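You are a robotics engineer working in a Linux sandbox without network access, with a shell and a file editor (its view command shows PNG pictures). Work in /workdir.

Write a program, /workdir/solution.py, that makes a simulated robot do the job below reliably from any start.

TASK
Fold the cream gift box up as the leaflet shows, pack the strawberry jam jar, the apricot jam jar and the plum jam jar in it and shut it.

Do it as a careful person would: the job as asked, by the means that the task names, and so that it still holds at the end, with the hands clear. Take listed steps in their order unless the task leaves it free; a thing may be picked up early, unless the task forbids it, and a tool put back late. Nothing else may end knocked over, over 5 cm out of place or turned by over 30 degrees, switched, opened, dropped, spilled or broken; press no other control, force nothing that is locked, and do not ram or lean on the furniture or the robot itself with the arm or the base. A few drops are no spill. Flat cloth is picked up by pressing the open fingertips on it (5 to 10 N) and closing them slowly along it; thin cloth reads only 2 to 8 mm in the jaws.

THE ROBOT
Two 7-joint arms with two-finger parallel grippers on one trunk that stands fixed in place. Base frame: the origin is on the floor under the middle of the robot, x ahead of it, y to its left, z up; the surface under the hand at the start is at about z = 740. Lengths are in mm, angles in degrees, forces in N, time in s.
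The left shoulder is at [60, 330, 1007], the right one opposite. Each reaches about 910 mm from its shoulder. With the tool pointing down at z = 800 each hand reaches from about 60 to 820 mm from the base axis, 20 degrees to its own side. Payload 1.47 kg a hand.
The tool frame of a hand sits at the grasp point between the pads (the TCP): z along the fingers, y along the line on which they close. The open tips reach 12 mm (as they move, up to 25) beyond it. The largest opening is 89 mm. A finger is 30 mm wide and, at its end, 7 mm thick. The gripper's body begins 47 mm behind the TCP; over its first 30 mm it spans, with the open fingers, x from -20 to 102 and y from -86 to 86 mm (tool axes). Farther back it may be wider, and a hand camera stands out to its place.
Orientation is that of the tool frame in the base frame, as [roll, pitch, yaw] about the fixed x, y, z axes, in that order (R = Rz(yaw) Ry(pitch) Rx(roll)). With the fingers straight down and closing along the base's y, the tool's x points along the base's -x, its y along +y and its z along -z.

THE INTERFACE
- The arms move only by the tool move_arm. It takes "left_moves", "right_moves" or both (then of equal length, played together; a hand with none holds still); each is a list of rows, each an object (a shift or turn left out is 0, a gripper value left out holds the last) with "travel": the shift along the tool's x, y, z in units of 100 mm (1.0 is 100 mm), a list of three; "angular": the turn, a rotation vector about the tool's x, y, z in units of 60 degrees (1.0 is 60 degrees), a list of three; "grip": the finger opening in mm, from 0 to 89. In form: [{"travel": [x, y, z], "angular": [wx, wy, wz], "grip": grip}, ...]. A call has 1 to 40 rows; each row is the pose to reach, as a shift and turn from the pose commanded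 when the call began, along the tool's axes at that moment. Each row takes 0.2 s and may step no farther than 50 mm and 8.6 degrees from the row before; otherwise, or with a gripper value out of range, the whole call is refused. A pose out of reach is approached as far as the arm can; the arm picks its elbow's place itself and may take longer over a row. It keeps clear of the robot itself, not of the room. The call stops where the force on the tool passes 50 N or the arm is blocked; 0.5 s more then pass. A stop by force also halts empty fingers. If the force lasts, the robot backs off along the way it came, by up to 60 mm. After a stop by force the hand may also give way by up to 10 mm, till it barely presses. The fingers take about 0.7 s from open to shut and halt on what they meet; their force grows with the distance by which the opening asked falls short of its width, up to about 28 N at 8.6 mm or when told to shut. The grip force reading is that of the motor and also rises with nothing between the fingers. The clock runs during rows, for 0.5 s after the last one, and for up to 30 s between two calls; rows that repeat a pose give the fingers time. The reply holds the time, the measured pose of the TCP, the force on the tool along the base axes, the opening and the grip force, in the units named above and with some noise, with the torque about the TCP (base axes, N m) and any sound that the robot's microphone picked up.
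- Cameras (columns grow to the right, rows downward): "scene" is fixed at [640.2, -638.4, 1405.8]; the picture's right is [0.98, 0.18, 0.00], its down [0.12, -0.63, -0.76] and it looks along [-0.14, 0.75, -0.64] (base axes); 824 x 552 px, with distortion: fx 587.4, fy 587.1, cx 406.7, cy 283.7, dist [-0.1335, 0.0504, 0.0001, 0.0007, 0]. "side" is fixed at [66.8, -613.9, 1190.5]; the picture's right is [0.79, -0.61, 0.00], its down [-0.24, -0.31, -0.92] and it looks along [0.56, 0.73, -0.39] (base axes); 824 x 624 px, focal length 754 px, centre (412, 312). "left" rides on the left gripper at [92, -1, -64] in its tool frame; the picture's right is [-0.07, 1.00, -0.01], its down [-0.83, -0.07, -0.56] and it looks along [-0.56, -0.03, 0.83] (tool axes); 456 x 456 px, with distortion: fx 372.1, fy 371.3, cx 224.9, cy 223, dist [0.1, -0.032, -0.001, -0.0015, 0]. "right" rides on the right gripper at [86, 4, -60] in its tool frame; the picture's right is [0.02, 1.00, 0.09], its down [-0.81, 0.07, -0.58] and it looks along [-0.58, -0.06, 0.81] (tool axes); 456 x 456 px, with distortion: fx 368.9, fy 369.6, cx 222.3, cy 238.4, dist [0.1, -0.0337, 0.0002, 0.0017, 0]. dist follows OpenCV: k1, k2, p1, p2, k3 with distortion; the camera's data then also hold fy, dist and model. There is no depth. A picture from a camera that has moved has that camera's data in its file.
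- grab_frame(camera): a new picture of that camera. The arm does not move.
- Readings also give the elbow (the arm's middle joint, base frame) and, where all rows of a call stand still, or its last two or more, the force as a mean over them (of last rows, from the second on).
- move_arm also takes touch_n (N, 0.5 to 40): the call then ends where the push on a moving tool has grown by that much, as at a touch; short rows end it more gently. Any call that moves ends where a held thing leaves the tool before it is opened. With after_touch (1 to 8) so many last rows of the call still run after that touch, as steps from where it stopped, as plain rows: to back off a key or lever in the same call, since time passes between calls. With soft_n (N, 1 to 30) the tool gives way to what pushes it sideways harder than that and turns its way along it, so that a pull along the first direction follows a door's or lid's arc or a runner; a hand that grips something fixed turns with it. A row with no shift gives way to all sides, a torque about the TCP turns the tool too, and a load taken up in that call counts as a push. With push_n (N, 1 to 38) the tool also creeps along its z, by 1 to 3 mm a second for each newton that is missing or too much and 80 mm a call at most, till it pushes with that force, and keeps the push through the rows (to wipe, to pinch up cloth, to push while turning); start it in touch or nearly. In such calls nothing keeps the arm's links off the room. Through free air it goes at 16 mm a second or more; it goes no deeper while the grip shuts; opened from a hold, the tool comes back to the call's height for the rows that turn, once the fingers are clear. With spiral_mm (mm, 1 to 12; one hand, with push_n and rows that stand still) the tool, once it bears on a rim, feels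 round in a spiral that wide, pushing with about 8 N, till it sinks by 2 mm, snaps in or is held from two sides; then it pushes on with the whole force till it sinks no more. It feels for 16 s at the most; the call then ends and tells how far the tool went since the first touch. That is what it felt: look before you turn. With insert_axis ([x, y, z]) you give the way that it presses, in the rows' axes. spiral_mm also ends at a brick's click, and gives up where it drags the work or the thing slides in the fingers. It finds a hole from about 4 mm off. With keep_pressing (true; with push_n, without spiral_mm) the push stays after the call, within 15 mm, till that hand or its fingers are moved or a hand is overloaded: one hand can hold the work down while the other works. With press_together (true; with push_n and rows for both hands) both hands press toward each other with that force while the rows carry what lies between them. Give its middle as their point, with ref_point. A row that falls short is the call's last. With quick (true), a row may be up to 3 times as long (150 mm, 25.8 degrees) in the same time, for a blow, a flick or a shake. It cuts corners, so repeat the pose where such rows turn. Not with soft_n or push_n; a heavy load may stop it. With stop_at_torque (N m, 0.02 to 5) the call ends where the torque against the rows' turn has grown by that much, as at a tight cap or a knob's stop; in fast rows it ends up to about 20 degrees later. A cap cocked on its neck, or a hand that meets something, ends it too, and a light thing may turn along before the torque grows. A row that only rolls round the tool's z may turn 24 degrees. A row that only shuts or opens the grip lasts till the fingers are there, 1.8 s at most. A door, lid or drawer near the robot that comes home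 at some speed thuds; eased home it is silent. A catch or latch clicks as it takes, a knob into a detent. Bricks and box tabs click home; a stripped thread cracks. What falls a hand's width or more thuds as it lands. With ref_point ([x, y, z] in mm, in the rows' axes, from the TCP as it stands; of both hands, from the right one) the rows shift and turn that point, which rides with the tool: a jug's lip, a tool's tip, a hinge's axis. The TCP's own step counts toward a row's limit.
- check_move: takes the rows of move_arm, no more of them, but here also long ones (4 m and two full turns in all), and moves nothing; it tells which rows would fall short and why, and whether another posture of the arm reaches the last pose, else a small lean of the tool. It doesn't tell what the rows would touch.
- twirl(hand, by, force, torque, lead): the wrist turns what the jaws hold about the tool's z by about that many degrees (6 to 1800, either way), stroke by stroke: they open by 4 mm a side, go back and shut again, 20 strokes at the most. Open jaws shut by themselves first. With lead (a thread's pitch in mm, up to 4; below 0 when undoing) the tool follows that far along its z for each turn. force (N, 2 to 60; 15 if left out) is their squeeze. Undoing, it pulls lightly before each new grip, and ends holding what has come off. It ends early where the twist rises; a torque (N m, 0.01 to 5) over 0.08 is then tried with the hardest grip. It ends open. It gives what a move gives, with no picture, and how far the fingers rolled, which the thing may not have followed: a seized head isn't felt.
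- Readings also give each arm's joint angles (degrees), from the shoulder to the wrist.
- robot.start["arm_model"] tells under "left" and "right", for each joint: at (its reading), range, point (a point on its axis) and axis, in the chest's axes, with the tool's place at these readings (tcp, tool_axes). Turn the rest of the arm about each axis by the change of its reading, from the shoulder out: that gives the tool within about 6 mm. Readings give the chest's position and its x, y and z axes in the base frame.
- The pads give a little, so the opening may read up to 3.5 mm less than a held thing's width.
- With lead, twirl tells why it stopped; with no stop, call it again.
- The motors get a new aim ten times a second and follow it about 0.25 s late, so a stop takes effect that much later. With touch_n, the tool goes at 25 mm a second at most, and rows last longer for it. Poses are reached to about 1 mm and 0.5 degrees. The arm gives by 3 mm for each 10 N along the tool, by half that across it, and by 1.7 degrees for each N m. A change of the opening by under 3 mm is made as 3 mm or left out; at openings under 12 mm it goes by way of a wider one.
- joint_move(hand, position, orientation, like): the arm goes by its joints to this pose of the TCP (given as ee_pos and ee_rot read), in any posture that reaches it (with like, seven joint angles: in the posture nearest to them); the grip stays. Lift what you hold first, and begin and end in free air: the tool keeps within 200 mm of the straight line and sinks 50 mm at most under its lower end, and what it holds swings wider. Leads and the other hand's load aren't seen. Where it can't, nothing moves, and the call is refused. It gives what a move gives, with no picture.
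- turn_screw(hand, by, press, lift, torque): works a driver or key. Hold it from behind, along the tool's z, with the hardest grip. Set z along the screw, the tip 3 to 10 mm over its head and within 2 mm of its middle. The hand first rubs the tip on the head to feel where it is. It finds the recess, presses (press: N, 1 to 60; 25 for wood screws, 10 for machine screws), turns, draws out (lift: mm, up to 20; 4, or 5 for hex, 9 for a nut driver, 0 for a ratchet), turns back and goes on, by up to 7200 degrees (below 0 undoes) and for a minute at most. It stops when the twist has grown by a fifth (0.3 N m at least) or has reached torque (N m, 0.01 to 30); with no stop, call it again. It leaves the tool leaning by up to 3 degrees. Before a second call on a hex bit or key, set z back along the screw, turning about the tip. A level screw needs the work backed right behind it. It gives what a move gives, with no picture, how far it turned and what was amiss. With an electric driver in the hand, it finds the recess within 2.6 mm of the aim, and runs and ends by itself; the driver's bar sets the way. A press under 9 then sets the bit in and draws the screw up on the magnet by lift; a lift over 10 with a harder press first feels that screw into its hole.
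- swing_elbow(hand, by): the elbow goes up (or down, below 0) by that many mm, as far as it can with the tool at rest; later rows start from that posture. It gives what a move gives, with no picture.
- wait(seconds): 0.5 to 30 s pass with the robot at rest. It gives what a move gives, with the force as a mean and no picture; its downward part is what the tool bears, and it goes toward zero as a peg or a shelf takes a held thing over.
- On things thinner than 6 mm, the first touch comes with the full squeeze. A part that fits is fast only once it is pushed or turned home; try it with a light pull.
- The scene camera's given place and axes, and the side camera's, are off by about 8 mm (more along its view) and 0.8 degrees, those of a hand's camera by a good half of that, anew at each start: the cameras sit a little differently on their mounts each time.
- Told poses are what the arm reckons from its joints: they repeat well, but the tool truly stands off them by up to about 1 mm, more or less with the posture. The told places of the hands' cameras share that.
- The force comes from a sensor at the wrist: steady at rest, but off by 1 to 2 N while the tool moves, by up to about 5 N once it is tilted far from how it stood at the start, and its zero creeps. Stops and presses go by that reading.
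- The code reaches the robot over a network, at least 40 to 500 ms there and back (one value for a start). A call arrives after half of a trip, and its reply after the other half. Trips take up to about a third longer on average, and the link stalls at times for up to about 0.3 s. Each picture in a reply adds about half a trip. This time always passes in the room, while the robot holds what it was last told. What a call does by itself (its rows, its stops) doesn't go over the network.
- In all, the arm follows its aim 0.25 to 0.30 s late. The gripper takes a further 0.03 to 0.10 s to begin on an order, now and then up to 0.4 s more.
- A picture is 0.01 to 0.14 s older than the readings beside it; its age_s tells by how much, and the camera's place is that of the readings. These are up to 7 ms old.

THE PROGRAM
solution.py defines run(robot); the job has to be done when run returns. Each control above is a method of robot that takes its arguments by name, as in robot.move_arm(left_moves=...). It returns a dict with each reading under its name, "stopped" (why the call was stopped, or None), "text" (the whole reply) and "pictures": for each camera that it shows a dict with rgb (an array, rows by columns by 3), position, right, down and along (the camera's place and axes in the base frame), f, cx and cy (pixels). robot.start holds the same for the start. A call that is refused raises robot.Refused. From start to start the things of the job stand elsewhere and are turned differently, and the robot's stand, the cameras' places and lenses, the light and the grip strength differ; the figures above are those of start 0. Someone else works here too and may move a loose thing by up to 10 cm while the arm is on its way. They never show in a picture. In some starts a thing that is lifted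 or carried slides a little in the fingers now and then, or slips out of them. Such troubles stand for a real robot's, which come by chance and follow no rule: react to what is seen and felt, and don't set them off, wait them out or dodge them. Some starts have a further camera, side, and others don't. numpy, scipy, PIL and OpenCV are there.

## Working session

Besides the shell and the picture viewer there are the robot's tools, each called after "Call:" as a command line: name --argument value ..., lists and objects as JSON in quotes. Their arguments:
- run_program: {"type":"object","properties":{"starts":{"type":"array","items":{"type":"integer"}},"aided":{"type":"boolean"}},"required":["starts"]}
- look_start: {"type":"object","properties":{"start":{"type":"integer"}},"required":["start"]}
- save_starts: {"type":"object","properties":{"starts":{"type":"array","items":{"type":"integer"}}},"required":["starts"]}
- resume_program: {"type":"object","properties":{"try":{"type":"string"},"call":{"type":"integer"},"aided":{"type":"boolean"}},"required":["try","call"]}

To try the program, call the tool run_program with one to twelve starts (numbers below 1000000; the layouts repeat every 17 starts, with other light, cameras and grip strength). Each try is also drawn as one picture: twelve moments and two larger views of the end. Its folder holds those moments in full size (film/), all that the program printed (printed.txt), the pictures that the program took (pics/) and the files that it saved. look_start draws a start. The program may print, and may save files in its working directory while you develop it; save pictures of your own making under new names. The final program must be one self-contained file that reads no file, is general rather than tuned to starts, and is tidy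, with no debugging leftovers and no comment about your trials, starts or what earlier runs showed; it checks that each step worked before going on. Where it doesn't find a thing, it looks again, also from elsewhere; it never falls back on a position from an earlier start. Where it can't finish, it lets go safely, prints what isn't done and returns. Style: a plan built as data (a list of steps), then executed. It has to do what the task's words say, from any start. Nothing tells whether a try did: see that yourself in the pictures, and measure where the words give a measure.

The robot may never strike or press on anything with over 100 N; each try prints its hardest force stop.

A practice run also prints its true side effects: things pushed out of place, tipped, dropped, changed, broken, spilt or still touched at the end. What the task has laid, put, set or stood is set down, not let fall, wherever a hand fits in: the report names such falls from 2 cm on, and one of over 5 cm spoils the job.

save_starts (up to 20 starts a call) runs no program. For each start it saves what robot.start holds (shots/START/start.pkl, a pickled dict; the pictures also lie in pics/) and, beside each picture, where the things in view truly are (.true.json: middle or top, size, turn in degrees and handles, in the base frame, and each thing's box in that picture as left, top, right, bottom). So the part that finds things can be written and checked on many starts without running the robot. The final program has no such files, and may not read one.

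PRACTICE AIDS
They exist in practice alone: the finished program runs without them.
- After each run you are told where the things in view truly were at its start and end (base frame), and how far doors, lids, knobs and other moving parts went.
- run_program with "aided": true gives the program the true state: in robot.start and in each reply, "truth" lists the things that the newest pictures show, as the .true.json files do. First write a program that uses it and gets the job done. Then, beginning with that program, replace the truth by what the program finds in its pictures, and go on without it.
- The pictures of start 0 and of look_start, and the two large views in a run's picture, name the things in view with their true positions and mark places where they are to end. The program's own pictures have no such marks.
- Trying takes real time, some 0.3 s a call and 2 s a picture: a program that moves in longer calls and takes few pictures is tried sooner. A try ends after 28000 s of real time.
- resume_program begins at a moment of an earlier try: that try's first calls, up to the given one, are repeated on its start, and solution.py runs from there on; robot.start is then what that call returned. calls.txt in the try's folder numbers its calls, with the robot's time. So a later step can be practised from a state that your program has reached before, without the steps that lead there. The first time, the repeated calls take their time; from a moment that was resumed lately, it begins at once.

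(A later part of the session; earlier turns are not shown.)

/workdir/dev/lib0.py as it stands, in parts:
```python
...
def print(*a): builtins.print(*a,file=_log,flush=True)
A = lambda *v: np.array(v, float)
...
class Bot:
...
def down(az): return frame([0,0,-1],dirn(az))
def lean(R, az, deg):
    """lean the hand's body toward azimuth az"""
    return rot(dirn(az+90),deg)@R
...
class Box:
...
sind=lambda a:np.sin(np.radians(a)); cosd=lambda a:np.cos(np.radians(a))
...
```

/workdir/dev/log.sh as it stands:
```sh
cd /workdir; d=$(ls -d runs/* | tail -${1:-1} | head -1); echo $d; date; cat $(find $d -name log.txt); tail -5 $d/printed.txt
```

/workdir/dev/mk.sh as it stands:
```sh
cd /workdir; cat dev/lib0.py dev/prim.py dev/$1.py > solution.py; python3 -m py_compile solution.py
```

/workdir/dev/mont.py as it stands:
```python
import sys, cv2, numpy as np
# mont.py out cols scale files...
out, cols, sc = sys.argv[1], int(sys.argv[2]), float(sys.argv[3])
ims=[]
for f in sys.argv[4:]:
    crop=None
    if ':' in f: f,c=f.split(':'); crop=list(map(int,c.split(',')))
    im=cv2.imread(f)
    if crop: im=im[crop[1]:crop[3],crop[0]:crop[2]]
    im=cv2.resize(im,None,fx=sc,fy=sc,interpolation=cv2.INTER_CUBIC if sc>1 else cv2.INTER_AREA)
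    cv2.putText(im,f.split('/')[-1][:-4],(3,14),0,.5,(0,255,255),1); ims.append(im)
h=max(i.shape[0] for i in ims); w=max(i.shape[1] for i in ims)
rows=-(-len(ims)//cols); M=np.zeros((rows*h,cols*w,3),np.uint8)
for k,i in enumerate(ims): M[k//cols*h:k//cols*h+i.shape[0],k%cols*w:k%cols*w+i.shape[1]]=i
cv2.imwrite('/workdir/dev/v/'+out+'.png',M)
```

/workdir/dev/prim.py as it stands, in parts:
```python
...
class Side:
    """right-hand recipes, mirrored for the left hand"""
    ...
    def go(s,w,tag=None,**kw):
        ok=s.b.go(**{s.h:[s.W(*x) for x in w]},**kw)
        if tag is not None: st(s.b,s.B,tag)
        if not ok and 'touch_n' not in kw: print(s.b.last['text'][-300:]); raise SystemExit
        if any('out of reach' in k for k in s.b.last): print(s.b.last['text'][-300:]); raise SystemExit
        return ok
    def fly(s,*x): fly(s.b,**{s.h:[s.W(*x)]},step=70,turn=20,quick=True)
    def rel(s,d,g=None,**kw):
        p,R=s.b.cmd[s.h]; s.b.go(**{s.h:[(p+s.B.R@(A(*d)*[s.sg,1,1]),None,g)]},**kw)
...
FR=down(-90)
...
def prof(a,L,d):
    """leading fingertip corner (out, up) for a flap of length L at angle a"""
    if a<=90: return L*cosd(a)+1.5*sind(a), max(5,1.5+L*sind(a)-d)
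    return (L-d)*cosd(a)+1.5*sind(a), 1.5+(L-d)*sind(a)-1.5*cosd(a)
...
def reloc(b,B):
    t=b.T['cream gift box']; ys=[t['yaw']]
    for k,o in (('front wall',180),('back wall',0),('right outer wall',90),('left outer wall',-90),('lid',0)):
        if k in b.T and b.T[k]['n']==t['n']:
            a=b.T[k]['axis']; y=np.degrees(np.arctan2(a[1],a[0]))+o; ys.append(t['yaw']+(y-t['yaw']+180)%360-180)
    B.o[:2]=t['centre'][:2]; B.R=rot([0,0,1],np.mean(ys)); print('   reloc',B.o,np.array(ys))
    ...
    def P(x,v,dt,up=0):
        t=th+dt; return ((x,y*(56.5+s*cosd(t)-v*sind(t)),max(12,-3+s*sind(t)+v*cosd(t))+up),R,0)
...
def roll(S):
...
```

Call:
run_program --starts '[0]' --aided true

```text
start 0: the program ran to its end; ended at 194 s after 79 calls; force stops 1, the hardest at 52 N; side effects: jam box is still touched; jam box right side is still touched; jam box right inner is still touched; picture: runs/024_start0/film.png
truly, at the start (base frame, mm): cream gift box middle [449.0, -71.0, 742.0], turned -92.0 degrees; strawberry jam jar middle [682.0, 112.0, 760.0], turned -90.0 degrees; cream gift box inside top [453.0, -71.0, 743.0], turned -92.0 degrees; apricot jam jar middle [536.0, 233.0, 760.0], turned -123.0 degrees; plum jam jar middle [613.0, 230.0, 760.0], turned 74.0 degrees; cream gift box right outer wall middle [444.0, -194.0, 742.0], turned to -0.0 degrees (shut 90.0, open 0.0); cream gift box right wall top middle [443.0, -226.0, 742.0], turned to 0.0 degrees (shut 90.0, open 0.0); cream gift box right front ear middle [360.0, -183.0, 742.0], turned to -0.0 degrees (shut 90.0, open 0.0); cream gift box right back ear middle [528.0, -189.0, 742.0], turned to 0.0 degrees (shut 90.0, open 0.0); cream gift box front wall middle [364.0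, -68.0, 742.0], turned to 0.0 degrees (shut 90.0, open 0.0); cream gift box back wall middle [534.0, -75.0, 742.0], turned to -0.0 degrees (shut 90.0, open 0.0); cream gift box right inner wall middle [441.0, -258.0, 742.0], turned to 0.0 degrees (shut 90.0, open 0.0); cream gift box right lid wing middle [615.0, -181.0, 742.0], turned to 0.0 degrees (shut 90.0, open 0.0); cream gift box lid middle [618.0, -78.0, 742.0], turned to -0.0 degrees (shut 90.0, open 0.0); cream gift box left outer wall middle [454.0, 51.0, 742.0], turned to -0.0 degrees (shut 90.0, open 0.0); cream gift box left front ear middle [369.0, 47.0, 742.0], turned to -0.0 degrees (shut 90.0, open 0.0)
truly, at the end (base frame, mm): cream gift box middle [455.0, -75.0, 742.0], turned -91.0 degrees; strawberry jam jar middle [682.0, 112.0, 760.0], turned -90.0 degrees; cream gift box inside top [459.0, -75.0, 743.0], turned -91.0 degrees; apricot jam jar middle [536.0, 233.0, 760.0], turned -123.0 degrees; plum jam jar middle [613.0, 230.0, 760.0], turned 74.0 degrees; cream gift box right wall top middle [453.0, -155.0, 802.0], turned to 15.2 degrees (shut 90.0, open 0.0); cream gift box right inner wall middle [454.0, -126.0, 797.0], turned to 79.6 degrees (shut 90.0, open 0.0); cream gift box right outer wall middle [453.0, -162.0, 770.0], turned to 101.4 degrees (shut 90.0, open 0.0); cream gift box left outer wall middle [457.0, 48.0, 742.0], turned to 0.2 degrees (shut 90.0, open 0.0); cream gift box right front ear middle [403.0, -150.0, 776.0], turned to 121.4 degrees (shut 90.0, open 0.0); cream gift box right back ear middle [504.0, -156.0, 777.0], turned to 112.5 degrees (shut 90.0, open 0.0); cream gift box left front ear middle [387.0, 42.0, 766.0], turned to -0.9 degrees (shut 90.0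, open 0.0); cream gift box left back ear middle [528.0, 39.0, 765.0], turned to -0.8 degrees (shut 90.0, open 0.0); cream gift box left wall top middle [458.0, 80.0, 742.0], turned to -0.1 degrees (shut 90.0, open 0.0); cream gift box front wall middle [385.0, -73.0, 767.0], turned to 62.1 degrees (shut 90.0, open 0.0); cream gift box back wall middle [526.0, -76.0, 767.0], turned to 60.1 degrees (shut 90.0, open 0.0)
truly, parts that move: cream gift box right outer wall turns from 90 (shut) to 0 (open) degrees: -0 at the start, -6.7 to 103.6 on the way, 101.4 at the end; cream gift box right wall top turns from 90 (shut) to 0 (open) degrees: 0 at the start, 0 to 40.5 on the way, 15.2 at the end; cream gift box right front ear turns from 90 (shut) to 0 (open) degrees: -0 at the start, -3.1 to 171.7 on the way, 121.4 at the end; cream gift box right back ear turns from 90 (shut) to 0 (open) degrees: 0 at the start, -3.6 to 163.2 on the way, 112.5 at the end; cream gift box front wall turns from 90 (shut) to 0 (open) degrees: 0 at the start, 0 to 138.1 on the way, 62.1 at the end; cream gift box back wall turns from 90 (shut) to 0 (open) degrees: -0 at the start, -0 to 138.4 on the way, 60.1 at the end; cream gift box right inner wall turns from 90 (shut) to 0 (open) degrees: 0 at the start, 0 to 79.9 on the way, 79.6 at the end; cream gift box right lid wing turns from 90 (shut) to 0 (open) degrees: 0 at the start, 0 to 0 on the way, 0 at the end
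```

```bash
/workdir/dev/log.sh | grep -v "changed by as\|reloc" | cut -c1-220; tail -1 /workdir/runs/024*/calls.txt | cut -c1-100
```

```text
runs/024_start0
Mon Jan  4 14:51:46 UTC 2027
[6] 14.0 hold |l [-49.7   0.7   3.1] F[-2.91 -2.8  19.55] |r [200.5  -0.5 200.5] F[-0.09  0.03  0.17]  @449,-71,742/-92/0
[10] 20.9 pre |l [-49.5   0.7   3.1] F[-2.89 -2.82 19.6 ] |r [157.4  78.    0.6] F[ 6.55 -1.04  2.6 ]  @449,-71,742/-92/0
[11] 23.4 kinked |l [-49.8   0.9   3.1] F[-3.2  -2.73 19.6 ] |r [140.9  79.2  38.7] F[ 8.48 -1.97  7.7 ] rbe=46 @450,-71,742/-92/0
[12] 25.0 free |l [-49.8   0.9   3.1] F[-3.19 -2.83 20.  ] |r [168.1  78.2  35. ] F[ 0.12 -0.4   0.1 ] rbe=19 @450,-71,742/-92/0
[15] 32.3 pinch |l [-49.6   0.4   3.1] F[-3.   -2.58 19.63] |r [103.7  77.9  21.6] F[1.17 1.03 1.05] bw=1 rbe=55 @450,-71,742/-92/0
[16] 35.9 raise |l [-49.1   0.6   3.1] F[-2.14 -1.87 19.  ] |r [104.1  48.5  29.4] F[1.68 0.75 2.6 ] bw=64 rbe=55 @450,-71,742/-92/0
[17] 39.8 let go |l [-48.9   0.8   3. ] F[-2.54 -1.88 18.8 ] |r [129.2  66.   72.6] F[0.3  0.11 0.1 ] bw=27 rbe=32 @450,-72,742/-92/0
[22] 48.2 pre |l [-49.9   0.3   3. ] F[-3.61 -2.34 20.7 ] |r [156.9 -77.7   0.3] F[8.04 1.61 1.4 ] bw=27 @450,-71,742/-92/0
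[23] 50.7 kinked |l [-50.2   0.3   3. ] F[-3.33 -1.93 20.1 ] |r [138.9 -78.   37.9] F[3.26 1.03 2.8 ] bw=26 rfe=50 @450,-71,742/-92/0
[24] 52.1 free |l [-50.2   0.3   2.9] F[-4.32 -2.27 20.8 ] |r [168.9 -78.2  34.8] F[ 0.21 -0.19 -0.2 ] bw=26 rfe=23 @450,-71,742/-92/0
[27] 59.3 pinch |l [-49.1   0.2   3. ] F[-2.81 -1.78 18.95] |r [103.8 -77.5  21.4] F[-1.15 -0.58  1.39] bw=26 fw=1 rfe=55 @450,-71,742/-92/0
[28] 63.9 raise |l [-47.9   0.8   2.9] F[-0.89 -0.33 19.6 ] |r [105.4 -38.7  24.2] F[ 4.44 -1.03  0.5 ] bw=26 fw=85 rbe=32 rfe=55 @450,-73,742/-92/0
[29] 67.8 let go |l [-48.    0.2   2.9] F[-1.63 -1.86 19.7 ] |r [128.7 -53.2  73.2] F[0.3  0.01 0.1 ] bw=26 fw=42 rfe=31 @450,-73,742/-92/0
  STOP stopped in row 3 (left hand): the held thing left the tool; the comman
[36] 78.6 hold |l [-193.5    0.2    2.4] F[-3.5  -4.3  27.52] |r [178.8 -53.3  93.2] F[0.2  0.19 0.09] rbe=32 rfe=31 @449,-72,742/-92/0
   resync right 1.8677557428606855
[39] 91.1 110 |l [-194.4    1.4    2.5] F[-2.51 -5.   29.4 ] |r [  0.3   7.1 179. ] F[-0.35  1.29  1.2 ] bw=101 fw=42 low=1 l=12 tf=2 @447,-72,744/-93/1
[40] 93.8 120 |l [-194.3    1.3    2.5] F[-2.5 -5.1 29.4] |r [ 0.4 46.  39.8] F[0.64 1.53 3.4 ] bw=119 fw=42 lbe=-1 l=4 rbe=6 @447,-72,742/-93/0
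[41] 95.8 top |l [-194.3    1.4    2.5] F[-2.61 -5.1  29.36] |r [ 0.7 32.9 28.6] F[-0.05  5.39  6.3 ] bw=138 fw=42 lbe=-4 l=4 rbe=-4 @447,-72,742/-93/0
[42] 99.1 rel |l [-194.3    1.4    2.5] F[-2.52 -5.06 29.33] |r [  0.2  87.7 234.4] F[ 0.38 -0.35  0.36] bw=68 fw=42 lbe=-1 l=4 tf=1 @447,-72,742/-93/0
[46] 108.4 90 |l [-194.3    1.2    2.5] F[-1.75 -4.99 28.8 ] |r [-64.4 -74.9  47.4] F[-0.03 -3.31 -1.3 ] bw=68 fw=86 lbe=-1 liw=3 low=-4 lwt=2 l=4 rfe=31 @449,-72,747/-92/0
[47] 110.6 130 |l [-194.3    1.7    2.6] F[-0.87 -4.55 28.1 ] |r [-64.9 -45.5  38.3] F[-0.16 -4.81  0.7 ] bw=68 fw=123 lbe=-1 lfe=-1 low=2 l=4 rfe=13 row=-7 @453,-72,744/-91/2
[48] 113.0 top |l [-194.3    1.5    2.4] F[-1.77 -3.56 26.97] |r [-64.4 -36.4  30.7] F[ 2.93 -7.79  6.53] bw=68 fw=138 lbe=-1 lfe=-4 l=4 rfe=-3 @454,-73,742/-91/0
[49] 117.0 rel |l [-194.2    1.8    2.4] F[-1.86 -3.49 27.46] |r [ -64.5 -111.1   74.2] F[ 0.35 -0.37  0.32] bw=68 fw=74 lbe=-1 lfe=-1 l=4 rfe=10 @453,-73,742/-91/0
  STOP stopped in row 3 (left hand): the held thing left the tool; the comman
[56] 129.6 hold |l [-64.5   0.4   2.9] F[-4.13 -3.17 19.77] |r [148.8 -69.7 100.5] F[ 0.29 -0.12  0.15] bw=67 fw=74 lbe=-1 lfe=-1 l=4 rfe=10 rwt=1 @452,-72,742/-91/0
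[58] 138.5 ear 90 |l [-64.4   0.3   2.9] F[-3.81 -3.21 19.7 ] |r [ 97.3 -30.1  23.6] F[ 1.21 -0.47 -0.3 ] bw=67 fw=73 lbe=-1 lfe=-1 rbe=10 rfe=88 riw=1 rwt=1 @452,-72,742/-91/0
[59] 141.2 ear top |l [-64.3   0.3   2.9] F[-3.92 -3.11 19.7 ] |r [ 59.  -42.9  22. ] F[0.78 0.82 0.3 ] bw=67 fw=65 lbe=-1 lfe=-1 rbe=10 rfe=172 rwt=1 @452,-72,742/-91/0
[60] 143.8 ear rel |l [-64.3   0.4   2.9] F[-3.91 -3.21 19.7 ] |r [170.1 -34.3  47.3] F[0.5  0.11 0.3 ] bw=67 fw=65 lbe=-1 lfe=-1 rfe=90 riw=1 rwt=1 @452,-72,742/-92/0
[62] 149.2 ear 90 |l [-64.3   0.4   2.9] F[-3.72 -3.1  19.6 ] |r [97.5 27.7 23. ] F[ 1.21 -0.17  0.2 ] bw=66 fw=65 lbe=-1 lfe=-1 rbe=89 rfe=90 riw=1 rwt=1 @452,-72,742/-92/0
[63] 151.9 ear top |l [-64.2   0.4   2.9] F[-3.72 -3.1  19.6 ] |r [58.6 41.1 21.2] F[ 1.02 -0.87  0.  ] bw=56 fw=65 lbe=-1 lfe=-1 rbe=163 rfe=90 rwt=1 @452,-72,742/-92/0
[64] 154.6 ear rel |l [-64.2   0.4   2.9] F[-3.92 -3.11 19.7 ] |r [170.2  32.2  47.2] F[0.39 0.31 0.3 ] bw=56 fw=65 lbe=-1 lfe=-1 rbe=85 riw=1 rwt=1 @452,-73,742/-92/0
[69] 164.7 pre |l [-65.1   0.1   2.9] F[-3.6  -3.21 19.6 ] |r [228.6  -0.1   0.4] F[ 8.51 -0.13  1.3 ] bw=56 fw=65 lbe=-1 lfe=-1 riw=1 rwt=1 @452,-73,742/-92/0
[70] 167.8 kinked |l [-65.2   0.1   2.9] F[-3.5  -3.11 19.4 ] |r [205.4  -0.2  52.3] F[ 3.41 -0.39  1.7 ] bw=56 fw=65 lbe=-1 lfe=-1 rfe=90 riw=15 row=5 rwt=34 @452,-73,742/-92/0
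[71] 169.5 free |l [-65.2   0.2   2.9] F[-3.7  -3.12 19.7 ] |r [240.1   0.3  52. ] F[ 0.01 -0.3   0.1 ] bw=56 fw=65 lbe=-1 lfe=-1 riw=1 rwt=12 @452,-73,742/-92/0
[73] 175.9 under |l [-65.1   0.3   2.9] F[-3.41 -3.11 19.5 ] |r [190.7  -1.9  14.9] F[ 1.1  -0.07  0.1 ] bw=56 fw=65 lbe=-1 lfe=-1 rfe=90 riw=3 row=1 rwt=14 @453,-73,742/-92/0
[74] 178.3 up 40 |l [-65.1   0.3   2.9] F[-3.21 -2.8  19.1 ] |r [163.   -2.1  74.1] F[1.7  0.05 0.1 ] bw=56 fw=65 lbe=-1 lfe=-1 rbe=85 rfe=90 riw=9 row=24 rwt=27 @453,-73,742/-92/0
[75] 181.2 up 70 |l [-65.1   0.3   2.9] F[-3.41 -3.11 19.4 ] |r [117.5  -2.4 100.9] F[1.69 0.25 1.  ] bw=56 fw=65 lbe=-1 lfe=-1 rbe=85 rfe=90 riw=10 row=54 rwt=27 @453,-73,742/-92/0
[76] 185.2 up 100 |l [-65.    0.3   2.9] F[-3.11 -3.   19.3 ] |r [ 64.7  -2.4 102. ] F[ 0.82 -0.67  1.1 ] bw=56 fw=65 lbe=-1 lfe=-1 rbe=88 rfe=90 riw=7 row=87 rwt=24 @453,-73,742/-92/0
[77] 188.2 over |l [-65.    0.3   2.9] F[-3.31 -3.   19.3 ] |r [37.5 -2.7 63.4] F[ 1.76 -1.95  4.7 ] bw=58 fw=64 lbe=-1 lfe=-1 rbe=118 rfe=130 riw=36 row=104 rwt=40 @453,-73,742/-92/0
[78] 191.4 swap |l [-65.    0.3   2.9] F[-3.21 -2.8  19.2 ] |r [74.6 -2.4 66.1] F[-1.89 -0.46  4.5 ] bw=56 fw=63 lbe=-1 lfe=-1 rbe=102 rfe=95 riw=54 row=91 rwt=36 @453,-73,742/-92/0
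  STOP stopped in row 9 (right hand): the force on the tool passed its limit 
[79] 194.3 in 45 |l [-63.6   1.1   3.5] F[-0.98 -0.73  5.8 ] |r [63.8  0.8 53.8] F[ 3.65 -1.59  8.7 ] bw=60 fw=62 lbe=-1 lfe=-1 rbe=113 rfe=121 riw=80 row=102 rwt=15 @455,-75,742/-91/0
   !! stops so far 1, the hardest at 52 N
0.2, 0.3, 1007.1]
chest axes: [[1.0, -0.0001, 0.0002], [0.0001, 1.0, -0.0003], [-0.0002, 0.0003, 1.0]]
stops so far: 1, the hardest at 52 N
stopped in row 9 (right hand): the force on the tool passed its limit at 52 N (the readings are from after the stop); the commanded pose is now the measured one
79 194.3 s move_arm
```

```bash
cd /workdir && cat >> dev/prim.py <<'EOF'
def press_ears(S):
    R=lean(down(0),-90,3); P=lambda y,z:((90,0,z),R,2*y-7)
    S.fly(*P(42,90))
    S.go([P(42,63),P(42,58),P(36,56),P(30,53.5)],step=3,tag='ears a')
    S.go([P(26,51),P(22,48.5),P(19,46),P(16,43.5)],step=1.5,hold=2,tag='ears b')
    S.go([P(16,50),P(16,90)],step=10,hold=2,tag='ears c')
EOF
cat > dev/e5.py <<'EOF'
def run(robot):
    b = Bot(robot); B=Box((449,-71.3,740),-92.3); R=Side(b,B,1); L=Side(b,B,-1); reloc(b,B)
    R.rel((0,0,50)); R.fly((220,0,100),down(0),70)
    press_ears(R); R.rel((130,0,10)); R.fly((230,0,100),FR,24)
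    reloc(b,B); roll(R)
EOF
dev/mk.sh e5
```

```text
(no output)
```

Call:
resume_program --try "runs/024_start0" --call 71 --aided true

```text
start 0: the program ran to its end; ended at 234 s after 19 calls; force stops 0; side effects: jam box is still touched; jam box right inner is still touched; picture: runs/025_start0/film.png
truly, at the start (base frame, mm): cream gift box middle [449.0, -71.0, 742.0], turned -92.0 degrees; strawberry jam jar middle [682.0, 112.0, 760.0], turned -90.0 degrees; cream gift box inside top [453.0, -71.0, 743.0], turned -92.0 degrees; apricot jam jar middle [536.0, 233.0, 760.0], turned -123.0 degrees; plum jam jar middle [613.0, 230.0, 760.0], turned 74.0 degrees; cream gift box right outer wall middle [444.0, -194.0, 742.0], turned to -0.0 degrees (shut 90.0, open 0.0); cream gift box right wall top middle [443.0, -226.0, 742.0], turned to 0.0 degrees (shut 90.0, open 0.0); cream gift box right front ear middle [360.0, -183.0, 742.0], turned to -0.0 degrees (shut 90.0, open 0.0); cream gift box right back ear middle [528.0, -189.0, 742.0], turned to 0.0 degrees (shut 90.0, open 0.0); cream gift box front wall middle [364.0, -68.0, 742.0], turned to 0.0 degrees (shut 90.0, open 0.0); cream gift box back wall middle [534.0, -75.0, 742.0], turned to -0.0 degrees (shut 90.0, open 0.0); cream gift box right inner wall middle [441.0, -258.0, 742.0], turned to 0.0 degrees (shut 90.0, open 0.0); cream gift box right lid wing middle [615.0, -181.0, 742.0], turned to 0.0 degrees (shut 90.0, open 0.0); cream gift box lid middle [618.0, -78.0, 742.0], turned to -0.0 degrees (shut 90.0, open 0.0); cream gift box left outer wall middle [454.0, 51.0, 742.0], turned to -0.0 degrees (shut 90.0, open 0.0); cream gift box left front ear middle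 [369.0, 47.0, 742.0], turned to -0.0 degrees (shut 90.0, open 0.0)
truly, at the end (base frame, mm): cream gift box middle [454.0, -73.0, 742.0], turned -91.0 degrees; strawberry jam jar middle [682.0, 112.0, 760.0], turned -90.0 degrees; cream gift box inside top [458.0, -73.0, 743.0], turned -91.0 degrees; apricot jam jar middle [536.0, 233.0, 760.0], turned -123.0 degrees; plum jam jar middle [613.0, 230.0, 760.0], turned 74.0 degrees; cream gift box right inner wall middle [451.0, -205.0, 811.0], turned to 20.1 degrees (shut 90.0, open 0.0); cream gift box left outer wall middle [456.0, 49.0, 742.0], turned to 0.0 degrees (shut 90.0, open 0.0); cream gift box left front ear middle [392.0, 43.0, 768.0], turned to -0.9 degrees (shut 90.0, open 0.0); cream gift box left back ear middle [523.0, 40.0, 767.0], turned to -0.8 degrees (shut 90.0, open 0.0); cream gift box right front ear middle [411.0, -166.0, 775.0], turned to 82.0 degrees (shut 90.0, open 0.0); cream gift box right wall top middle [451.0, -213.0, 780.0], turned to 49.3 degrees (shut 90.0, open 0.0); cream gift box right back ear middle [496.0, -166.0, 777.0], turned to 85.1 degrees (shut 90.0, open 0.0); cream gift box front wall middle [389.0, -72.0, 769.0], turned to 73.9 degrees (shut 90.0, open 0.0); cream gift box left wall top middle [457.0, 82.0, 742.0], turned to -0.1 degrees (shut 90.0, open 0.0); cream gift box back wall middle [521.0, -75.0, 769.0], turned to 67.6 degrees (shut 90.0, open 0.0); cream gift box right outer wall middle [451.0, -190.0, 759.0], turned to 37.3 degrees (shut 90.0, open 0.0)
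truly, parts that move: cream gift box right outer wall turns from 90 (shut) to 0 (open) degrees: -0 at the start, -6.7 to 94.9 on the way, 37.3 at the end; cream gift box right wall top turns from 90 (shut) to 0 (open) degrees: 0 at the start, 0 to 81.4 on the way, 49.3 at the end; cream gift box right front ear turns from 90 (shut) to 0 (open) degrees: -0 at the start, -3.1 to 171.7 on the way, 82 at the end; cream gift box right back ear turns from 90 (shut) to 0 (open) degrees: 0 at the start, -3.6 to 163.2 on the way, 85.1 at the end; cream gift box front wall turns from 90 (shut) to 0 (open) degrees: 0 at the start, 0 to 138.1 on the way, 73.9 at the end; cream gift box back wall turns from 90 (shut) to 0 (open) degrees: -0 at the start, -0 to 138.4 on the way, 67.6 at the end; cream gift box right inner wall turns from 90 (shut) to 0 (open) degrees: 0 at the start, 0 to 42.1 on the way, 20.1 at the end; cream gift box right lid wing turns from 90 (shut) to 0 (open) degrees: 0 at the start, 0 to 0 on the way, 0 at the end
```

```bash
cd /workdir; cat > dev/log.sh <<'EOF'
cd /workdir; d=$(ls -d runs/* | tail -${1:-1} | head -1); echo $d; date; cat $(find $d -name log.txt) | grep -v "changed by as\|reloc\|held thing" | sed -E 's/ [a-z]+=-?1\b//g; s/ +/ /g' | cut -c1-220; tail -5 $d/printed.txt; tail -1 $d/calls.txt
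EOF
dev/log.sh
```

```text
runs/025_start0
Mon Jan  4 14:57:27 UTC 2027
[4] 184.7 ears a |l [-65.1 0.3 3. ] F[-3.12 -2.7 19.2 ] |r [89.5 1.2 55.8] F[ 0.02 -0.5 5.2 ] bw=72 fw=83 rbe=85 rfe=90 rwt=12 @453,-73,742/-92/0
[5] 192.6 ears b |l [-65.1 -1.2 2.8] F[-2.85 -5.37 19.29] |r [88. 5.7 52.5] F[ 0.36 0.94 14.09] bw=77 fw=79 rbe=87 rfe=90 rwt=12 @453,-73,742/-92/0
[6] 194.9 ears c |l [-64.9 -0.4 2.6] F[-2.73 -3.05 19.14] |r [89.5 -0.4 89.8] F[ 0.21 -0.35 0.15] bw=68 fw=74 rbe=85 rfe=88 @453,-73,742/-92/0
 ?? route right [ 4. -7.1 0. 143.1 -0. 44. -174.2] 0.0011427479420800617
[10] 207.9 under |l [-64.8 -1.3 2.6] F[-2.61 -2.98 19.1 ] |r [191. -2.1 15. ] F[1.5 0.15 0.3 ] bw=68 fw=74 rfe=88 riw=3 rwt=15 @453,-73,742/-92/0
[11] 210.4 up 40 |l [-64.8 -1.3 2.6] F[-2.51 -2.88 18.8 ] |r [162.9 -2. 74.1] F[ 1.73 -1.05 0.1 ] bw=68 fw=74 rbe=85 rfe=88 riw=9 row=24 rwt=26 @453,-73,742/-92/0
[12] 212.4 up 70 |l [-64.8 -1.3 2.6] F[-2.41 -2.98 18.9 ] |r [116.9 -1.9 102. ] F[ 1.72 -0.65 1.2 ] bw=68 fw=74 rbe=85 rfe=88 riw=10 row=54 rwt=28 @453,-73,742/-92/0
[13] 216.4 up 100 |l [-64.8 -1.2 2.6] F[-2.71 -2.99 19.3 ] |r [ 64.7 -2.2 103.3] F[1.29 0.24 0.5 ] bw=67 fw=74 rbe=88 rfe=88 riw=7 row=87 rwt=24 @453,-73,742/-92/0
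[14] 218.8 over |l [-64.7 -1.3 2.6] F[-2.81 -2.99 19.3 ] |r [35.8 -1.6 64.4] F[ 0.91 -0.37 4.7 ] bw=68 fw=74 rbe=109 rfe=108 riw=42 row=95 rwt=51 @453,-73,742/-92/0
[15] 222.1 swap |l [-64.7 -1.2 2.6] F[-2.71 -2.89 19.4 ] |r [75.7 -1.6 66.1] F[ 0.62 -0.68 2.6 ] bw=66 fw=74 rbe=85 rfe=90 riw=38 row=51 rwt=61 @453,-73,742/-92/0
[16] 225.3 in 45 |l [-64.7 -1.2 2.5] F[-3.01 -3.09 20.7 ] |r [73. 0.3 36.9] F[-2.12 0.63 10.6 ] bw=70 fw=79 rbe=130 rfe=129 riw=31 row=65 rwt=80 @453,-73,742/-92/0
[17] 228.1 in 75 |l [-64.7 -1.2 2.6] F[-2.71 -2.89 20.4 ] |r [81.9 -2.1 26.1] F[-1.37 -7.35 18.2 ] bw=67 fw=75 rbe=99 rfe=94 riw=33 row=47 rwt=81 @453,-73,742/-92/0
[18] 230.8 squeeze |l [-64.6 -1.2 2.6] F[-2.55 -2.78 20.19] |r [86.2 -2.2 26.4] F[-2.82 -8.88 24.76] bw=66 fw=75 rbe=93 rfe=87 riw=34 row=43 rwt=81 @453,-73,742/-92/0
30.7 11.2
[19] 233.8 done |l [-64.4 -0.8 2.5] F[-2.41 -2.88 20.5 ] |r [89.5 -2.3 89.6] F[ 0.1 -0.1 0.8] bw=68 fw=74 rbe=85 rfe=82 riw=20 row=37 rwt=49 @454,-73,742/-91/0
90 233.8 s move_arm
```

```bash
cd /workdir && cat >> dev/prim.py <<'EOF'
def lift_side(S):
    g=24; o=(0,-g/2,0); Y=-2
    P=lambda x,z,l:((x,Y,z),lean(FR,0,l),g,o)
    S.fly(*P(226,40,40))
    AR=lambda a,r=104:P(93.3+r*cosd(a),1.5+r*sind(a),np.interp(a,[20,80],[40,25]))
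    S.go([P(224,6.5,40),P(212,6.5,40),P(200,7,40)]+[AR(a) for a in range(10,101,10)],step=20,tag='lifted')
    S.go([AR(a) for a in (85,70,55)]+[AR(50,135)],step=30,tag='back')
def chain(o,psi,r):
    t=o+psi/2; u=o+psi
    return A(93.3+58*cosd(o)+7*cosd(t)+r*cosd(u)+1.5*sind(u),1.5+58*sind(o)+7*sind(t)+r*sind(u)-1.5*cosd(u))
def roll(S):
    g=56; Y=-2
    P=lambda x,z,l:((x,Y,z),lean(FR,0,l),g,(0,g/2+5,0))
    AR=lambda a,r=102:P(93.3+r*cosd(a),1.5+r*sind(a),np.interp(a,[60,100],[30,20]))
    S.go([P(200,100,30),AR(32,108)]+[AR(a) for a in range(40,91,10)]+[P(*chain(87,30,45),15)],step=20,tag='up')
    S.go([P(*chain(87,a,45),l) for a,l in ((45,10),(60,5),(75,0),(90,0))],step=7,tag='over')
    I=lambda xi,z,xo:(((xi+xo)/2,Y,z),FR,xo-xi)
    D=lambda a,xo:I(*chain(87,a,40),xo)
    S.go([D(100,104),D(110,102),D(120,99)],step=4,hold=1,tag='in 120')
    S.go([D(130,97),D(140,96)],step=4,hold=1,tag='in 140')
    S.go([D(150,96),D(160,96)],step=3,hold=1,tag='in 160')
    S.go([D(170,95.5),D(175,95)],step=2,hold=1,tag='in 175')
    S.go([((89.8,Y,19),FR,0)],step=2,hold=4,tag='squeeze'); print(S.b.last[S.h+'_grip_width'],S.b.last[S.h+'_grasp_force'])
    S.go([((89.8,Y,22),FR,40)]*4+[((89.8,Y,90),FR,40)],hold=1,tag='done')
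EOF
cat > dev/e5.py <<'EOF'
def run(robot):
    b = Bot(robot); B=Box((449,-71.3,740),-92.3); R=Side(b,B,1); L=Side(b,B,-1); reloc(b,B)
    lift_side(R); reloc(b,B); roll(R)
EOF
dev/mk.sh e5
```

```text
(no output)
```

Call:
resume_program --try "runs/025_start0" --call 80 --aided true

```text
start 0: the program ran to its end; ended at 228 s after 9 calls; force stops 1, the hardest at 54 N; side effects: jam box is still touched; jam box right side is still touched; jam box right inner is still touched; picture: runs/026_start0/film.png
truly, at the start (base frame, mm): cream gift box middle [449.0, -71.0, 742.0], turned -92.0 degrees; strawberry jam jar middle [682.0, 112.0, 760.0], turned -90.0 degrees; cream gift box inside top [453.0, -71.0, 743.0], turned -92.0 degrees; apricot jam jar middle [536.0, 233.0, 760.0], turned -123.0 degrees; plum jam jar middle [613.0, 230.0, 760.0], turned 74.0 degrees; cream gift box right outer wall middle [444.0, -194.0, 742.0], turned to -0.0 degrees (shut 90.0, open 0.0); cream gift box right wall top middle [443.0, -226.0, 742.0], turned to 0.0 degrees (shut 90.0, open 0.0); cream gift box right front ear middle [360.0, -183.0, 742.0], turned to -0.0 degrees (shut 90.0, open 0.0); cream gift box right back ear middle [528.0, -189.0, 742.0], turned to 0.0 degrees (shut 90.0, open 0.0); cream gift box front wall middle [364.0, -68.0, 742.0], turned to 0.0 degrees (shut 90.0, open 0.0); cream gift box back wall middle [534.0, -75.0, 742.0], turned to -0.0 degrees (shut 90.0, open 0.0); cream gift box right inner wall middle [441.0, -258.0, 742.0], turned to 0.0 degrees (shut 90.0, open 0.0); cream gift box right lid wing middle [615.0, -181.0, 742.0], turned to 0.0 degrees (shut 90.0, open 0.0); cream gift box lid middle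 [618.0, -78.0, 742.0], turned to -0.0 degrees (shut 90.0, open 0.0); cream gift box left outer wall middle [454.0, 51.0, 742.0], turned to -0.0 degrees (shut 90.0, open 0.0); cream gift box left front ear middle [369.0, 47.0, 742.0], turned to -0.0 degrees (shut 90.0, open 0.0)
truly, at the end (base frame, mm): cream gift box middle [454.0, -73.0, 742.0], turned -91.0 degrees; strawberry jam jar middle [682.0, 112.0, 760.0], turned -90.0 degrees; cream gift box inside top [458.0, -73.0, 743.0], turned -91.0 degrees; apricot jam jar middle [536.0, 233.0, 760.0], turned -123.0 degrees; plum jam jar middle [613.0, 230.0, 760.0], turned 74.0 degrees; cream gift box right wall top middle [451.0, -165.0, 803.0], turned to 23.6 degrees (shut 90.0, open 0.0); cream gift box right inner wall middle [452.0, -142.0, 787.0], turned to 107.1 degrees (shut 90.0, open 0.0); cream gift box right outer wall middle [451.0, -167.0, 771.0], turned to 89.5 degrees (shut 90.0, open 0.0); cream gift box right front ear middle [411.0, -162.0, 775.0], turned to 89.9 degrees (shut 90.0, open 0.0); cream gift box right back ear middle [496.0, -164.0, 777.0], turned to 89.7 degrees (shut 90.0, open 0.0); cream gift box left outer wall middle [456.0, 49.0, 742.0], turned to 0.3 degrees (shut 90.0, open 0.0); cream gift box left front ear middle [391.0, 43.0, 768.0], turned to -0.9 degrees (shut 90.0, open 0.0); cream gift box left back ear middle [524.0, 40.0, 767.0], turned to -0.8 degrees (shut 90.0, open 0.0); cream gift box front wall middle [389.0, -72.0, 769.0], turned to 73.0 degrees (shut 90.0, open 0.0); cream gift box left wall top middle [457.0, 82.0, 742.0], turned to -0.1 degrees (shut 90.0, open 0.0); cream gift box back wall middle [522.0, -75.0, 768.0], turned to 66.8 degrees (shut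 90.0, open 0.0)
truly, parts that move: cream gift box right outer wall turns from 90 (shut) to 0 (open) degrees: -0 at the start, -0 to 94.7 on the way, 89.5 at the end; cream gift box right wall top turns from 90 (shut) to 0 (open) degrees: 0 at the start, 0 to 56.8 on the way, 23.6 at the end; cream gift box right front ear turns from 90 (shut) to 0 (open) degrees: -0 at the start, -0 to 106.5 on the way, 89.9 at the end; cream gift box right back ear turns from 90 (shut) to 0 (open) degrees: 0 at the start, 0 to 108.2 on the way, 89.7 at the end; cream gift box front wall turns from 90 (shut) to 0 (open) degrees: 0 at the start, 0 to 82.8 on the way, 73 at the end; cream gift box back wall turns from 90 (shut) to 0 (open) degrees: -0 at the start, -0 to 77.1 on the way, 66.8 at the end; cream gift box right inner wall turns from 90 (shut) to 0 (open) degrees: 0 at the start, 0 to 107.2 on the way, 107.1 at the end; cream gift box right lid wing turns from 90 (shut) to 0 (open) degrees: 0 at the start, 0 to 0 on the way, 0 at the end
```

```bash
cd /workdir; dev/log.sh; grep -o "'right_joint angles': [^]]*" runs/026*/states.txt | cut -d: -f2
```

```text
runs/026_start0
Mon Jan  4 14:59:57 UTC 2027
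[2] 210.6 lifted |l [-64.9 -1.2 2.9] F[-2.12 -2.77 18.7 ] |r [ 64.3 -3.6 109.5] F[ 0.93 -0.97 0.3 ] bw=67 fw=74 rbe=87 rfe=88 riw=8 row=85 rwt=25 @453,-73,742/-92/0
[3] 212.5 back |l [-64.9 -1.1 2.9] F[-3.1 -3.3 19.7] |r [169.9 -2.7 111.4] F[ 0.11 -0.4 -0.1 ] bw=67 fw=74 riw=2 row=40 rwt=14 @453,-73,742/-92/0
[4] 218.2 up |l [-64.9 -1.1 2.9] F[-2.51 -2.88 19. ] |r [106.8 -3. 98.9] F[ 1.01 -0.17 0.5 ] bw=67 fw=74 rbe=89 rfe=89 riw=6 row=89 rwt=21 @453,-73,742/-92/0
[5] 220.6 over |l [-64.8 -1.1 2.9] F[-2.61 -3.08 19.2 ] |r [79.1 -2.8 69.7] F[ 0.42 -0.59 3.3 ] bw=67 fw=74 rbe=108 rfe=106 riw=21 row=94 rwt=57 @453,-73,742/-92/0
[6] 222.8 in 120 |l [-64.8 -1.2 2.9] F[-2.71 -2.89 19.2 ] |r [75.7 -2.8 49. ] F[-0.74 -1.92 6.1 ] bw=67 fw=74 rbe=105 rfe=106 riw=76 row=95 rwt=37 @453,-73,742/-92/0
[7] 224.7 in 140 |l [-64.8 -1.2 2.9] F[-2.42 -2.68 18.7 ] |r [74.8 -2.7 42.8] F[-3.37 -7.51 20.7 ] bw=67 fw=73 rbe=96 rfe=97 riw=103 row=92 rwt=24 @453,-73,742/-92/0
[8] 226.6 in 160 |l [-64.8 -1.4 2.8] F[-2.82 -2.69 19.8 ] |r [78.6 -2.5 42.9] F[ -2.05 -17.87 45. ] bw=67 fw=73 rbe=93 rfe=94 riw=107 row=91 rwt=23 @453,-73,742/-92/0
 STOP stopped in row 3 (right hand): the force on the tool passed its limit 
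[9] 227.8 in 175 |l [-64.6 -0.2 3.4] F[-0.98 -0.63 4.9 ] |r [80.2 -1.8 43.7] F[ 1.75 -1.45 5.2 ] bw=67 fw=73 rbe=90 rfe=90 riw=107 row=90 rwt=24 @454,-73,742/-91/0
 !! stops so far 1, the hardest at 54 N
tion: [0.0, 0.1, 1007.0]
chest axes: [[1.0, 0.0, 0.0001], [0.0, 1.0, -0.0001], [-0.0001, 0.0001, 1.0]]
stops so far: 1, the hardest at 54 N
stopped in row 3 (right hand): the force on the tool passed its limit at 54 N (the readings are from after the stop); the commanded pose is now the measured one
89 227.8 s move_arm
 [23.3, 12.5, -38.6, 138.4, 56.5, 60.0, 124.6
 [22.9, 12.9, -38.5, 138.0, 56.4, 60.8, 123.8
 [38.5, -3.6, -21.7, 141.2, 36.5, 39.7, 170.4
 [28.4, -5.1, -32.1, 142.2, 39.7, 50.9, 149.9
 [-68.8, -24.6, 81.2, 139.3, 51.6, 53.2, 158.8
 [-73.3, -39.8, 94.4, 133.2, 51.1, 55.6, 169.5
 [-76.1, -40.6, 98.8, 133.3, 53.7, 53.4, 168.2
 [-77.6, -40.7, 100.3, 133.0, 54.4, 53.3, 167.6
 [-78.2, -39.3, 99.9, 133.9, 55.5, 52.8, 165.3
 [-78.2, -39.0, 99.6, 134.0, 55.5, 53.0, 164.9
```

```bash
cd /workdir; python3 dev/mont.py m 2 1.5 runs/026_start0/film.png:760,600,1160,1000 $(ls runs/026_start0/film/* | tail -1):200,150,600,550; python3 - <<'EOF'
for l in open('/workdir/runs/026_start0/states.txt').readlines()[-5:]:
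    d=eval(l); print(d['right_grip_width'],d['right_grasp_force'],d['right_ft_torque'],[(t['name'][15:],t.get('pivot'),t['centre']) for t in d['truth'] if 'right' in t['name'] and 'wall' in t['name']])
EOF
```

```text
55.6 0.7 [0.11, -0.06, 0.01] [('right wall top', [450.0, -162.0, 799.0], [451.0, -159.0, 801.0]), ('right inner wall', [451.0, -156.0, 803.0], [451.0, -128.0, 807.0]), ('right outer wall', [450.0, -166.0, 742.0], [450.0, -164.0, 771.0])]
45.2 1.2 [0.18, 0.05, 0.03] [('right wall top', [450.0, -161.0, 799.0], [451.0, -159.0, 802.0]), ('right inner wall', [451.0, -157.0, 804.0], [451.0, -131.0, 791.0]), ('right outer wall', [450.0, -166.0, 742.0], [450.0, -164.0, 771.0])]
38.5 7.8 [0.2, 0.09, 0.09] [('right wall top', [450.0, -164.0, 800.0], [450.0, -162.0, 803.0]), ('right inner wall', [451.0, -161.0, 806.0], [451.0, -139.0, 788.0]), ('right outer wall', [450.0, -166.0, 742.0], [450.0, -165.0, 771.0])]
29.9 19.4 [0.89, 0.36, 0.01] [('right wall top', [450.0, -165.0, 800.0], [451.0, -163.0, 803.0]), ('right inner wall', [451.0, -162.0, 806.0], [451.0, -141.0, 787.0]), ('right outer wall', [450.0, -166.0, 742.0], [450.0, -166.0, 771.0])]
29.9 25.3 [0.59, 0.13, 0.05] [('right wall top', [451.0, -167.0, 800.0], [451.0, -165.0, 803.0]), ('right inner wall', [451.0, -164.0, 806.0], [452.0, -142.0, 787.0]), ('right outer wall', [451.0, -166.0, 742.0], [451.0, -167.0, 771.0])]
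```

View /workdir/dev/v/m.png

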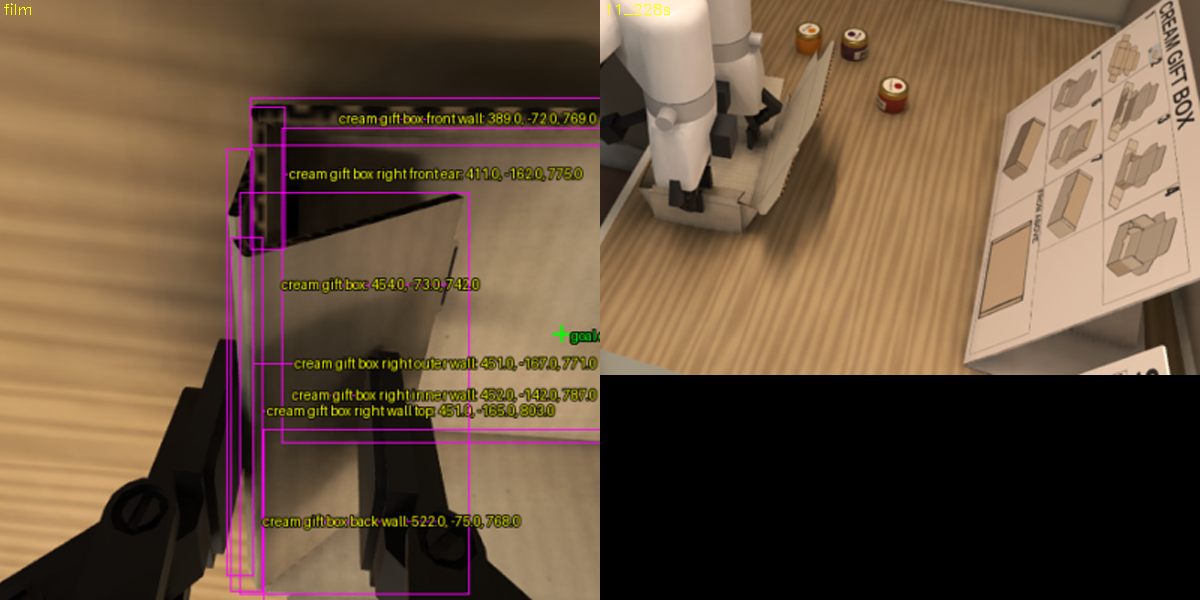

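```bash
cd /workdir && cat > dev/e5.py <<'EOF'
def run(robot):
    b = Bot(robot); B=Box((449,-71.3,740),-92.3); S=R=Side(b,B,1); L=Side(b,B,-1); reloc(b,B)
    o=(-16,0,0); x=0
    d=lambda a:np.interp(a,[50,90,130],[22,11,6]); P=lambda a:((x,-56.5-prof(a,58,d(a))[0],prof(a,58,d(a))[1]),FR,50,o)
    S.go([((x,-95,75),FR,50,o),P(50)])
    for top in (152,160,166):
        S.go([P(a) for a in range(70,131,15)],step=20)
        S.go([P(a) for a in range(135,top,5)]+[P(top)],step=5,hold=2,tag=top)
        S.go([P(a) for a in range(135,59,-15)],hold=2,tag='rel')
EOF
dev/mk.sh e5
```

```text
(no output)
```

Call:
resume_program --try "runs/024_start0" --call 49 --aided true

```text
start 0: the program ran to its end; ended at 145 s after 13 calls; force stops 0; side effects: jam box left inner is still touched; picture: runs/027_start0/film.png
truly, at the start (base frame, mm): cream gift box middle [449.0, -71.0, 742.0], turned -92.0 degrees; strawberry jam jar middle [682.0, 112.0, 760.0], turned -90.0 degrees; cream gift box inside top [453.0, -71.0, 743.0], turned -92.0 degrees; apricot jam jar middle [536.0, 233.0, 760.0], turned -123.0 degrees; plum jam jar middle [613.0, 230.0, 760.0], turned 74.0 degrees; cream gift box right outer wall middle [444.0, -194.0, 742.0], turned to -0.0 degrees (shut 90.0, open 0.0); cream gift box right wall top middle [443.0, -226.0, 742.0], turned to 0.0 degrees (shut 90.0, open 0.0); cream gift box right front ear middle [360.0, -183.0, 742.0], turned to -0.0 degrees (shut 90.0, open 0.0); cream gift box right back ear middle [528.0, -189.0, 742.0], turned to 0.0 degrees (shut 90.0, open 0.0); cream gift box front wall middle [364.0, -68.0, 742.0], turned to 0.0 degrees (shut 90.0, open 0.0); cream gift box back wall middle [534.0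, -75.0, 742.0], turned to -0.0 degrees (shut 90.0, open 0.0); cream gift box right inner wall middle [441.0, -258.0, 742.0], turned to 0.0 degrees (shut 90.0, open 0.0); cream gift box right lid wing middle [615.0, -181.0, 742.0], turned to 0.0 degrees (shut 90.0, open 0.0); cream gift box lid middle [618.0, -78.0, 742.0], turned to -0.0 degrees (shut 90.0, open 0.0); cream gift box left outer wall middle [454.0, 51.0, 742.0], turned to -0.0 degrees (shut 90.0, open 0.0); cream gift box left front ear middle [369.0, 47.0, 742.0], turned to -0.0 degrees (shut 90.0, open 0.0)
truly, at the end (base frame, mm): cream gift box middle [460.0, -72.0, 742.0], turned -90.0 degrees; strawberry jam jar middle [682.0, 112.0, 760.0], turned -90.0 degrees; cream gift box inside top [464.0, -72.0, 743.0], turned -90.0 degrees; apricot jam jar middle [536.0, 233.0, 760.0], turned -123.0 degrees; plum jam jar middle [613.0, 230.0, 760.0], turned 74.0 degrees; cream gift box left inner wall middle [460.0, 114.0, 742.0], turned to 0.2 degrees (shut 90.0, open 0.0); cream gift box left wall top middle [460.0, 83.0, 742.0], turned to -0.2 degrees (shut 90.0, open 0.0); cream gift box front wall middle [402.0, -72.0, 770.0], turned to 86.7 degrees (shut 90.0, open 0.0); cream gift box left outer wall middle [460.0, 50.0, 742.0], turned to 0.0 degrees (shut 90.0, open 0.0); cream gift box left front ear middle [397.0, 42.0, 769.0], turned to -11.2 degrees (shut 90.0, open 0.0); cream gift box left back ear middle [528.0, 43.0, 767.0], turned to -0.8 degrees (shut 90.0, open 0.0); cream gift box right front ear middle [401.0, -187.0, 769.0], turned to -3.9 degrees (shut 90.0, open 0.0); cream gift box left lid wing middle [558.0, 31.0, 848.0], turned to 0.0 degrees (shut 90.0, open 0.0); cream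 gift box right outer wall middle [461.0, -195.0, 742.0], turned to 0.0 degrees (shut 90.0, open 0.0); cream gift box back wall middle [528.0, -72.0, 768.0], turned to 66.8 degrees (shut 90.0, open 0.0); cream gift box right wall top middle [461.0, -227.0, 742.0], turned to 1.2 degrees (shut 90.0, open 0.0)
truly, parts that move: cream gift box right outer wall turns from 90 (shut) to 0 (open) degrees: -0 at the start, -6.7 to 0.1 on the way, 0 at the end; cream gift box right wall top turns from 90 (shut) to 0 (open) degrees: 0 at the start, 0 to 1.3 on the way, 1.2 at the end; cream gift box right front ear turns from 90 (shut) to 0 (open) degrees: -0 at the start, -29.3 to 55.1 on the way, -3.9 at the end; cream gift box right back ear turns from 90 (shut) to 0 (open) degrees: 0 at the start, -3.6 to 55.1 on the way, 10 at the end; cream gift box front wall turns from 90 (shut) to 0 (open) degrees: 0 at the start, 0 to 150 on the way, 86.7 at the end; cream gift box back wall turns from 90 (shut) to 0 (open) degrees: -0 at the start, -0 to 138.4 on the way, 66.8 at the end; cream gift box right inner wall turns from 90 (shut) to 0 (open) degrees: 0 at the start, 0 to 0 on the way, -0 at the end; cream gift box right lid wing turns from 90 (shut) to 0 (open) degrees: 0 at the start, 0 to 0 on the way, 0 at the end
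```

```bash
cd /workdir; dev/log.sh
```

```text
runs/027_start0
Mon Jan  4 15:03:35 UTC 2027
[3] 125.1 152 |l [-194.6 0.6 2.4] F[-0.41 -3.44 27.95] |r [ -0.4 -28.1 32. ] F[ 3.16 -8.47 12.51] bw=67 fw=144 lfe=-15 l=4 rbe=10 rfe=-16 @456,-73,742/-91/0
[5] 128.4 rel |l [-194.7 0.8 2.5] F[-0.74 -4.12 29.47] |r [ 0.1 -102.8 32.5] F[ 0.08 -0.34 0.08] bw=67 fw=81 lfe=-3 rfe=-4 @456,-73,742/-91/0
[7] 133.3 160 |l [-194.7 1.5 2.2] F[-0.62 -2.85 27.94] |r [ -1.5 -22.7 28.8] F[ 3.38 -9.54 20.43] bw=67 fw=147 lfe=-22 l=4 rbe=10 rfe=-23 @461,-72,742/-90/0
[9] 136.6 rel |l [-194.6 1.7 2.2] F[-0.74 -3.03 28.39] |r [ 0. -103.2 32.9] F[ 0.09 -0.19 0.11] bw=67 fw=84 lfe=-7 rfe=-4 @461,-72,742/-90/0
[11] 141.9 166 |l [-194.6 1.7 2.3] F[-0.59 -2.21 27.42] |r [ -2.4 -24.4 25.3] F[ 3.32 -15.44 25.98] bw=67 fw=150 lfe=-29 l=4 rbe=10 rfe=-29 @461,-72,742/-90/0
[13] 145.3 rel |l [-194.6 1.7 2.2] F[-1.06 -2.33 28.26] |r [ 0.6 -103. 32.5] F[ 0.27 -0.21 0.12] bw=67 fw=87 lfe=-11 rfe=-4 @460,-72,742/-90/0
62 145.3 s move_arm
```

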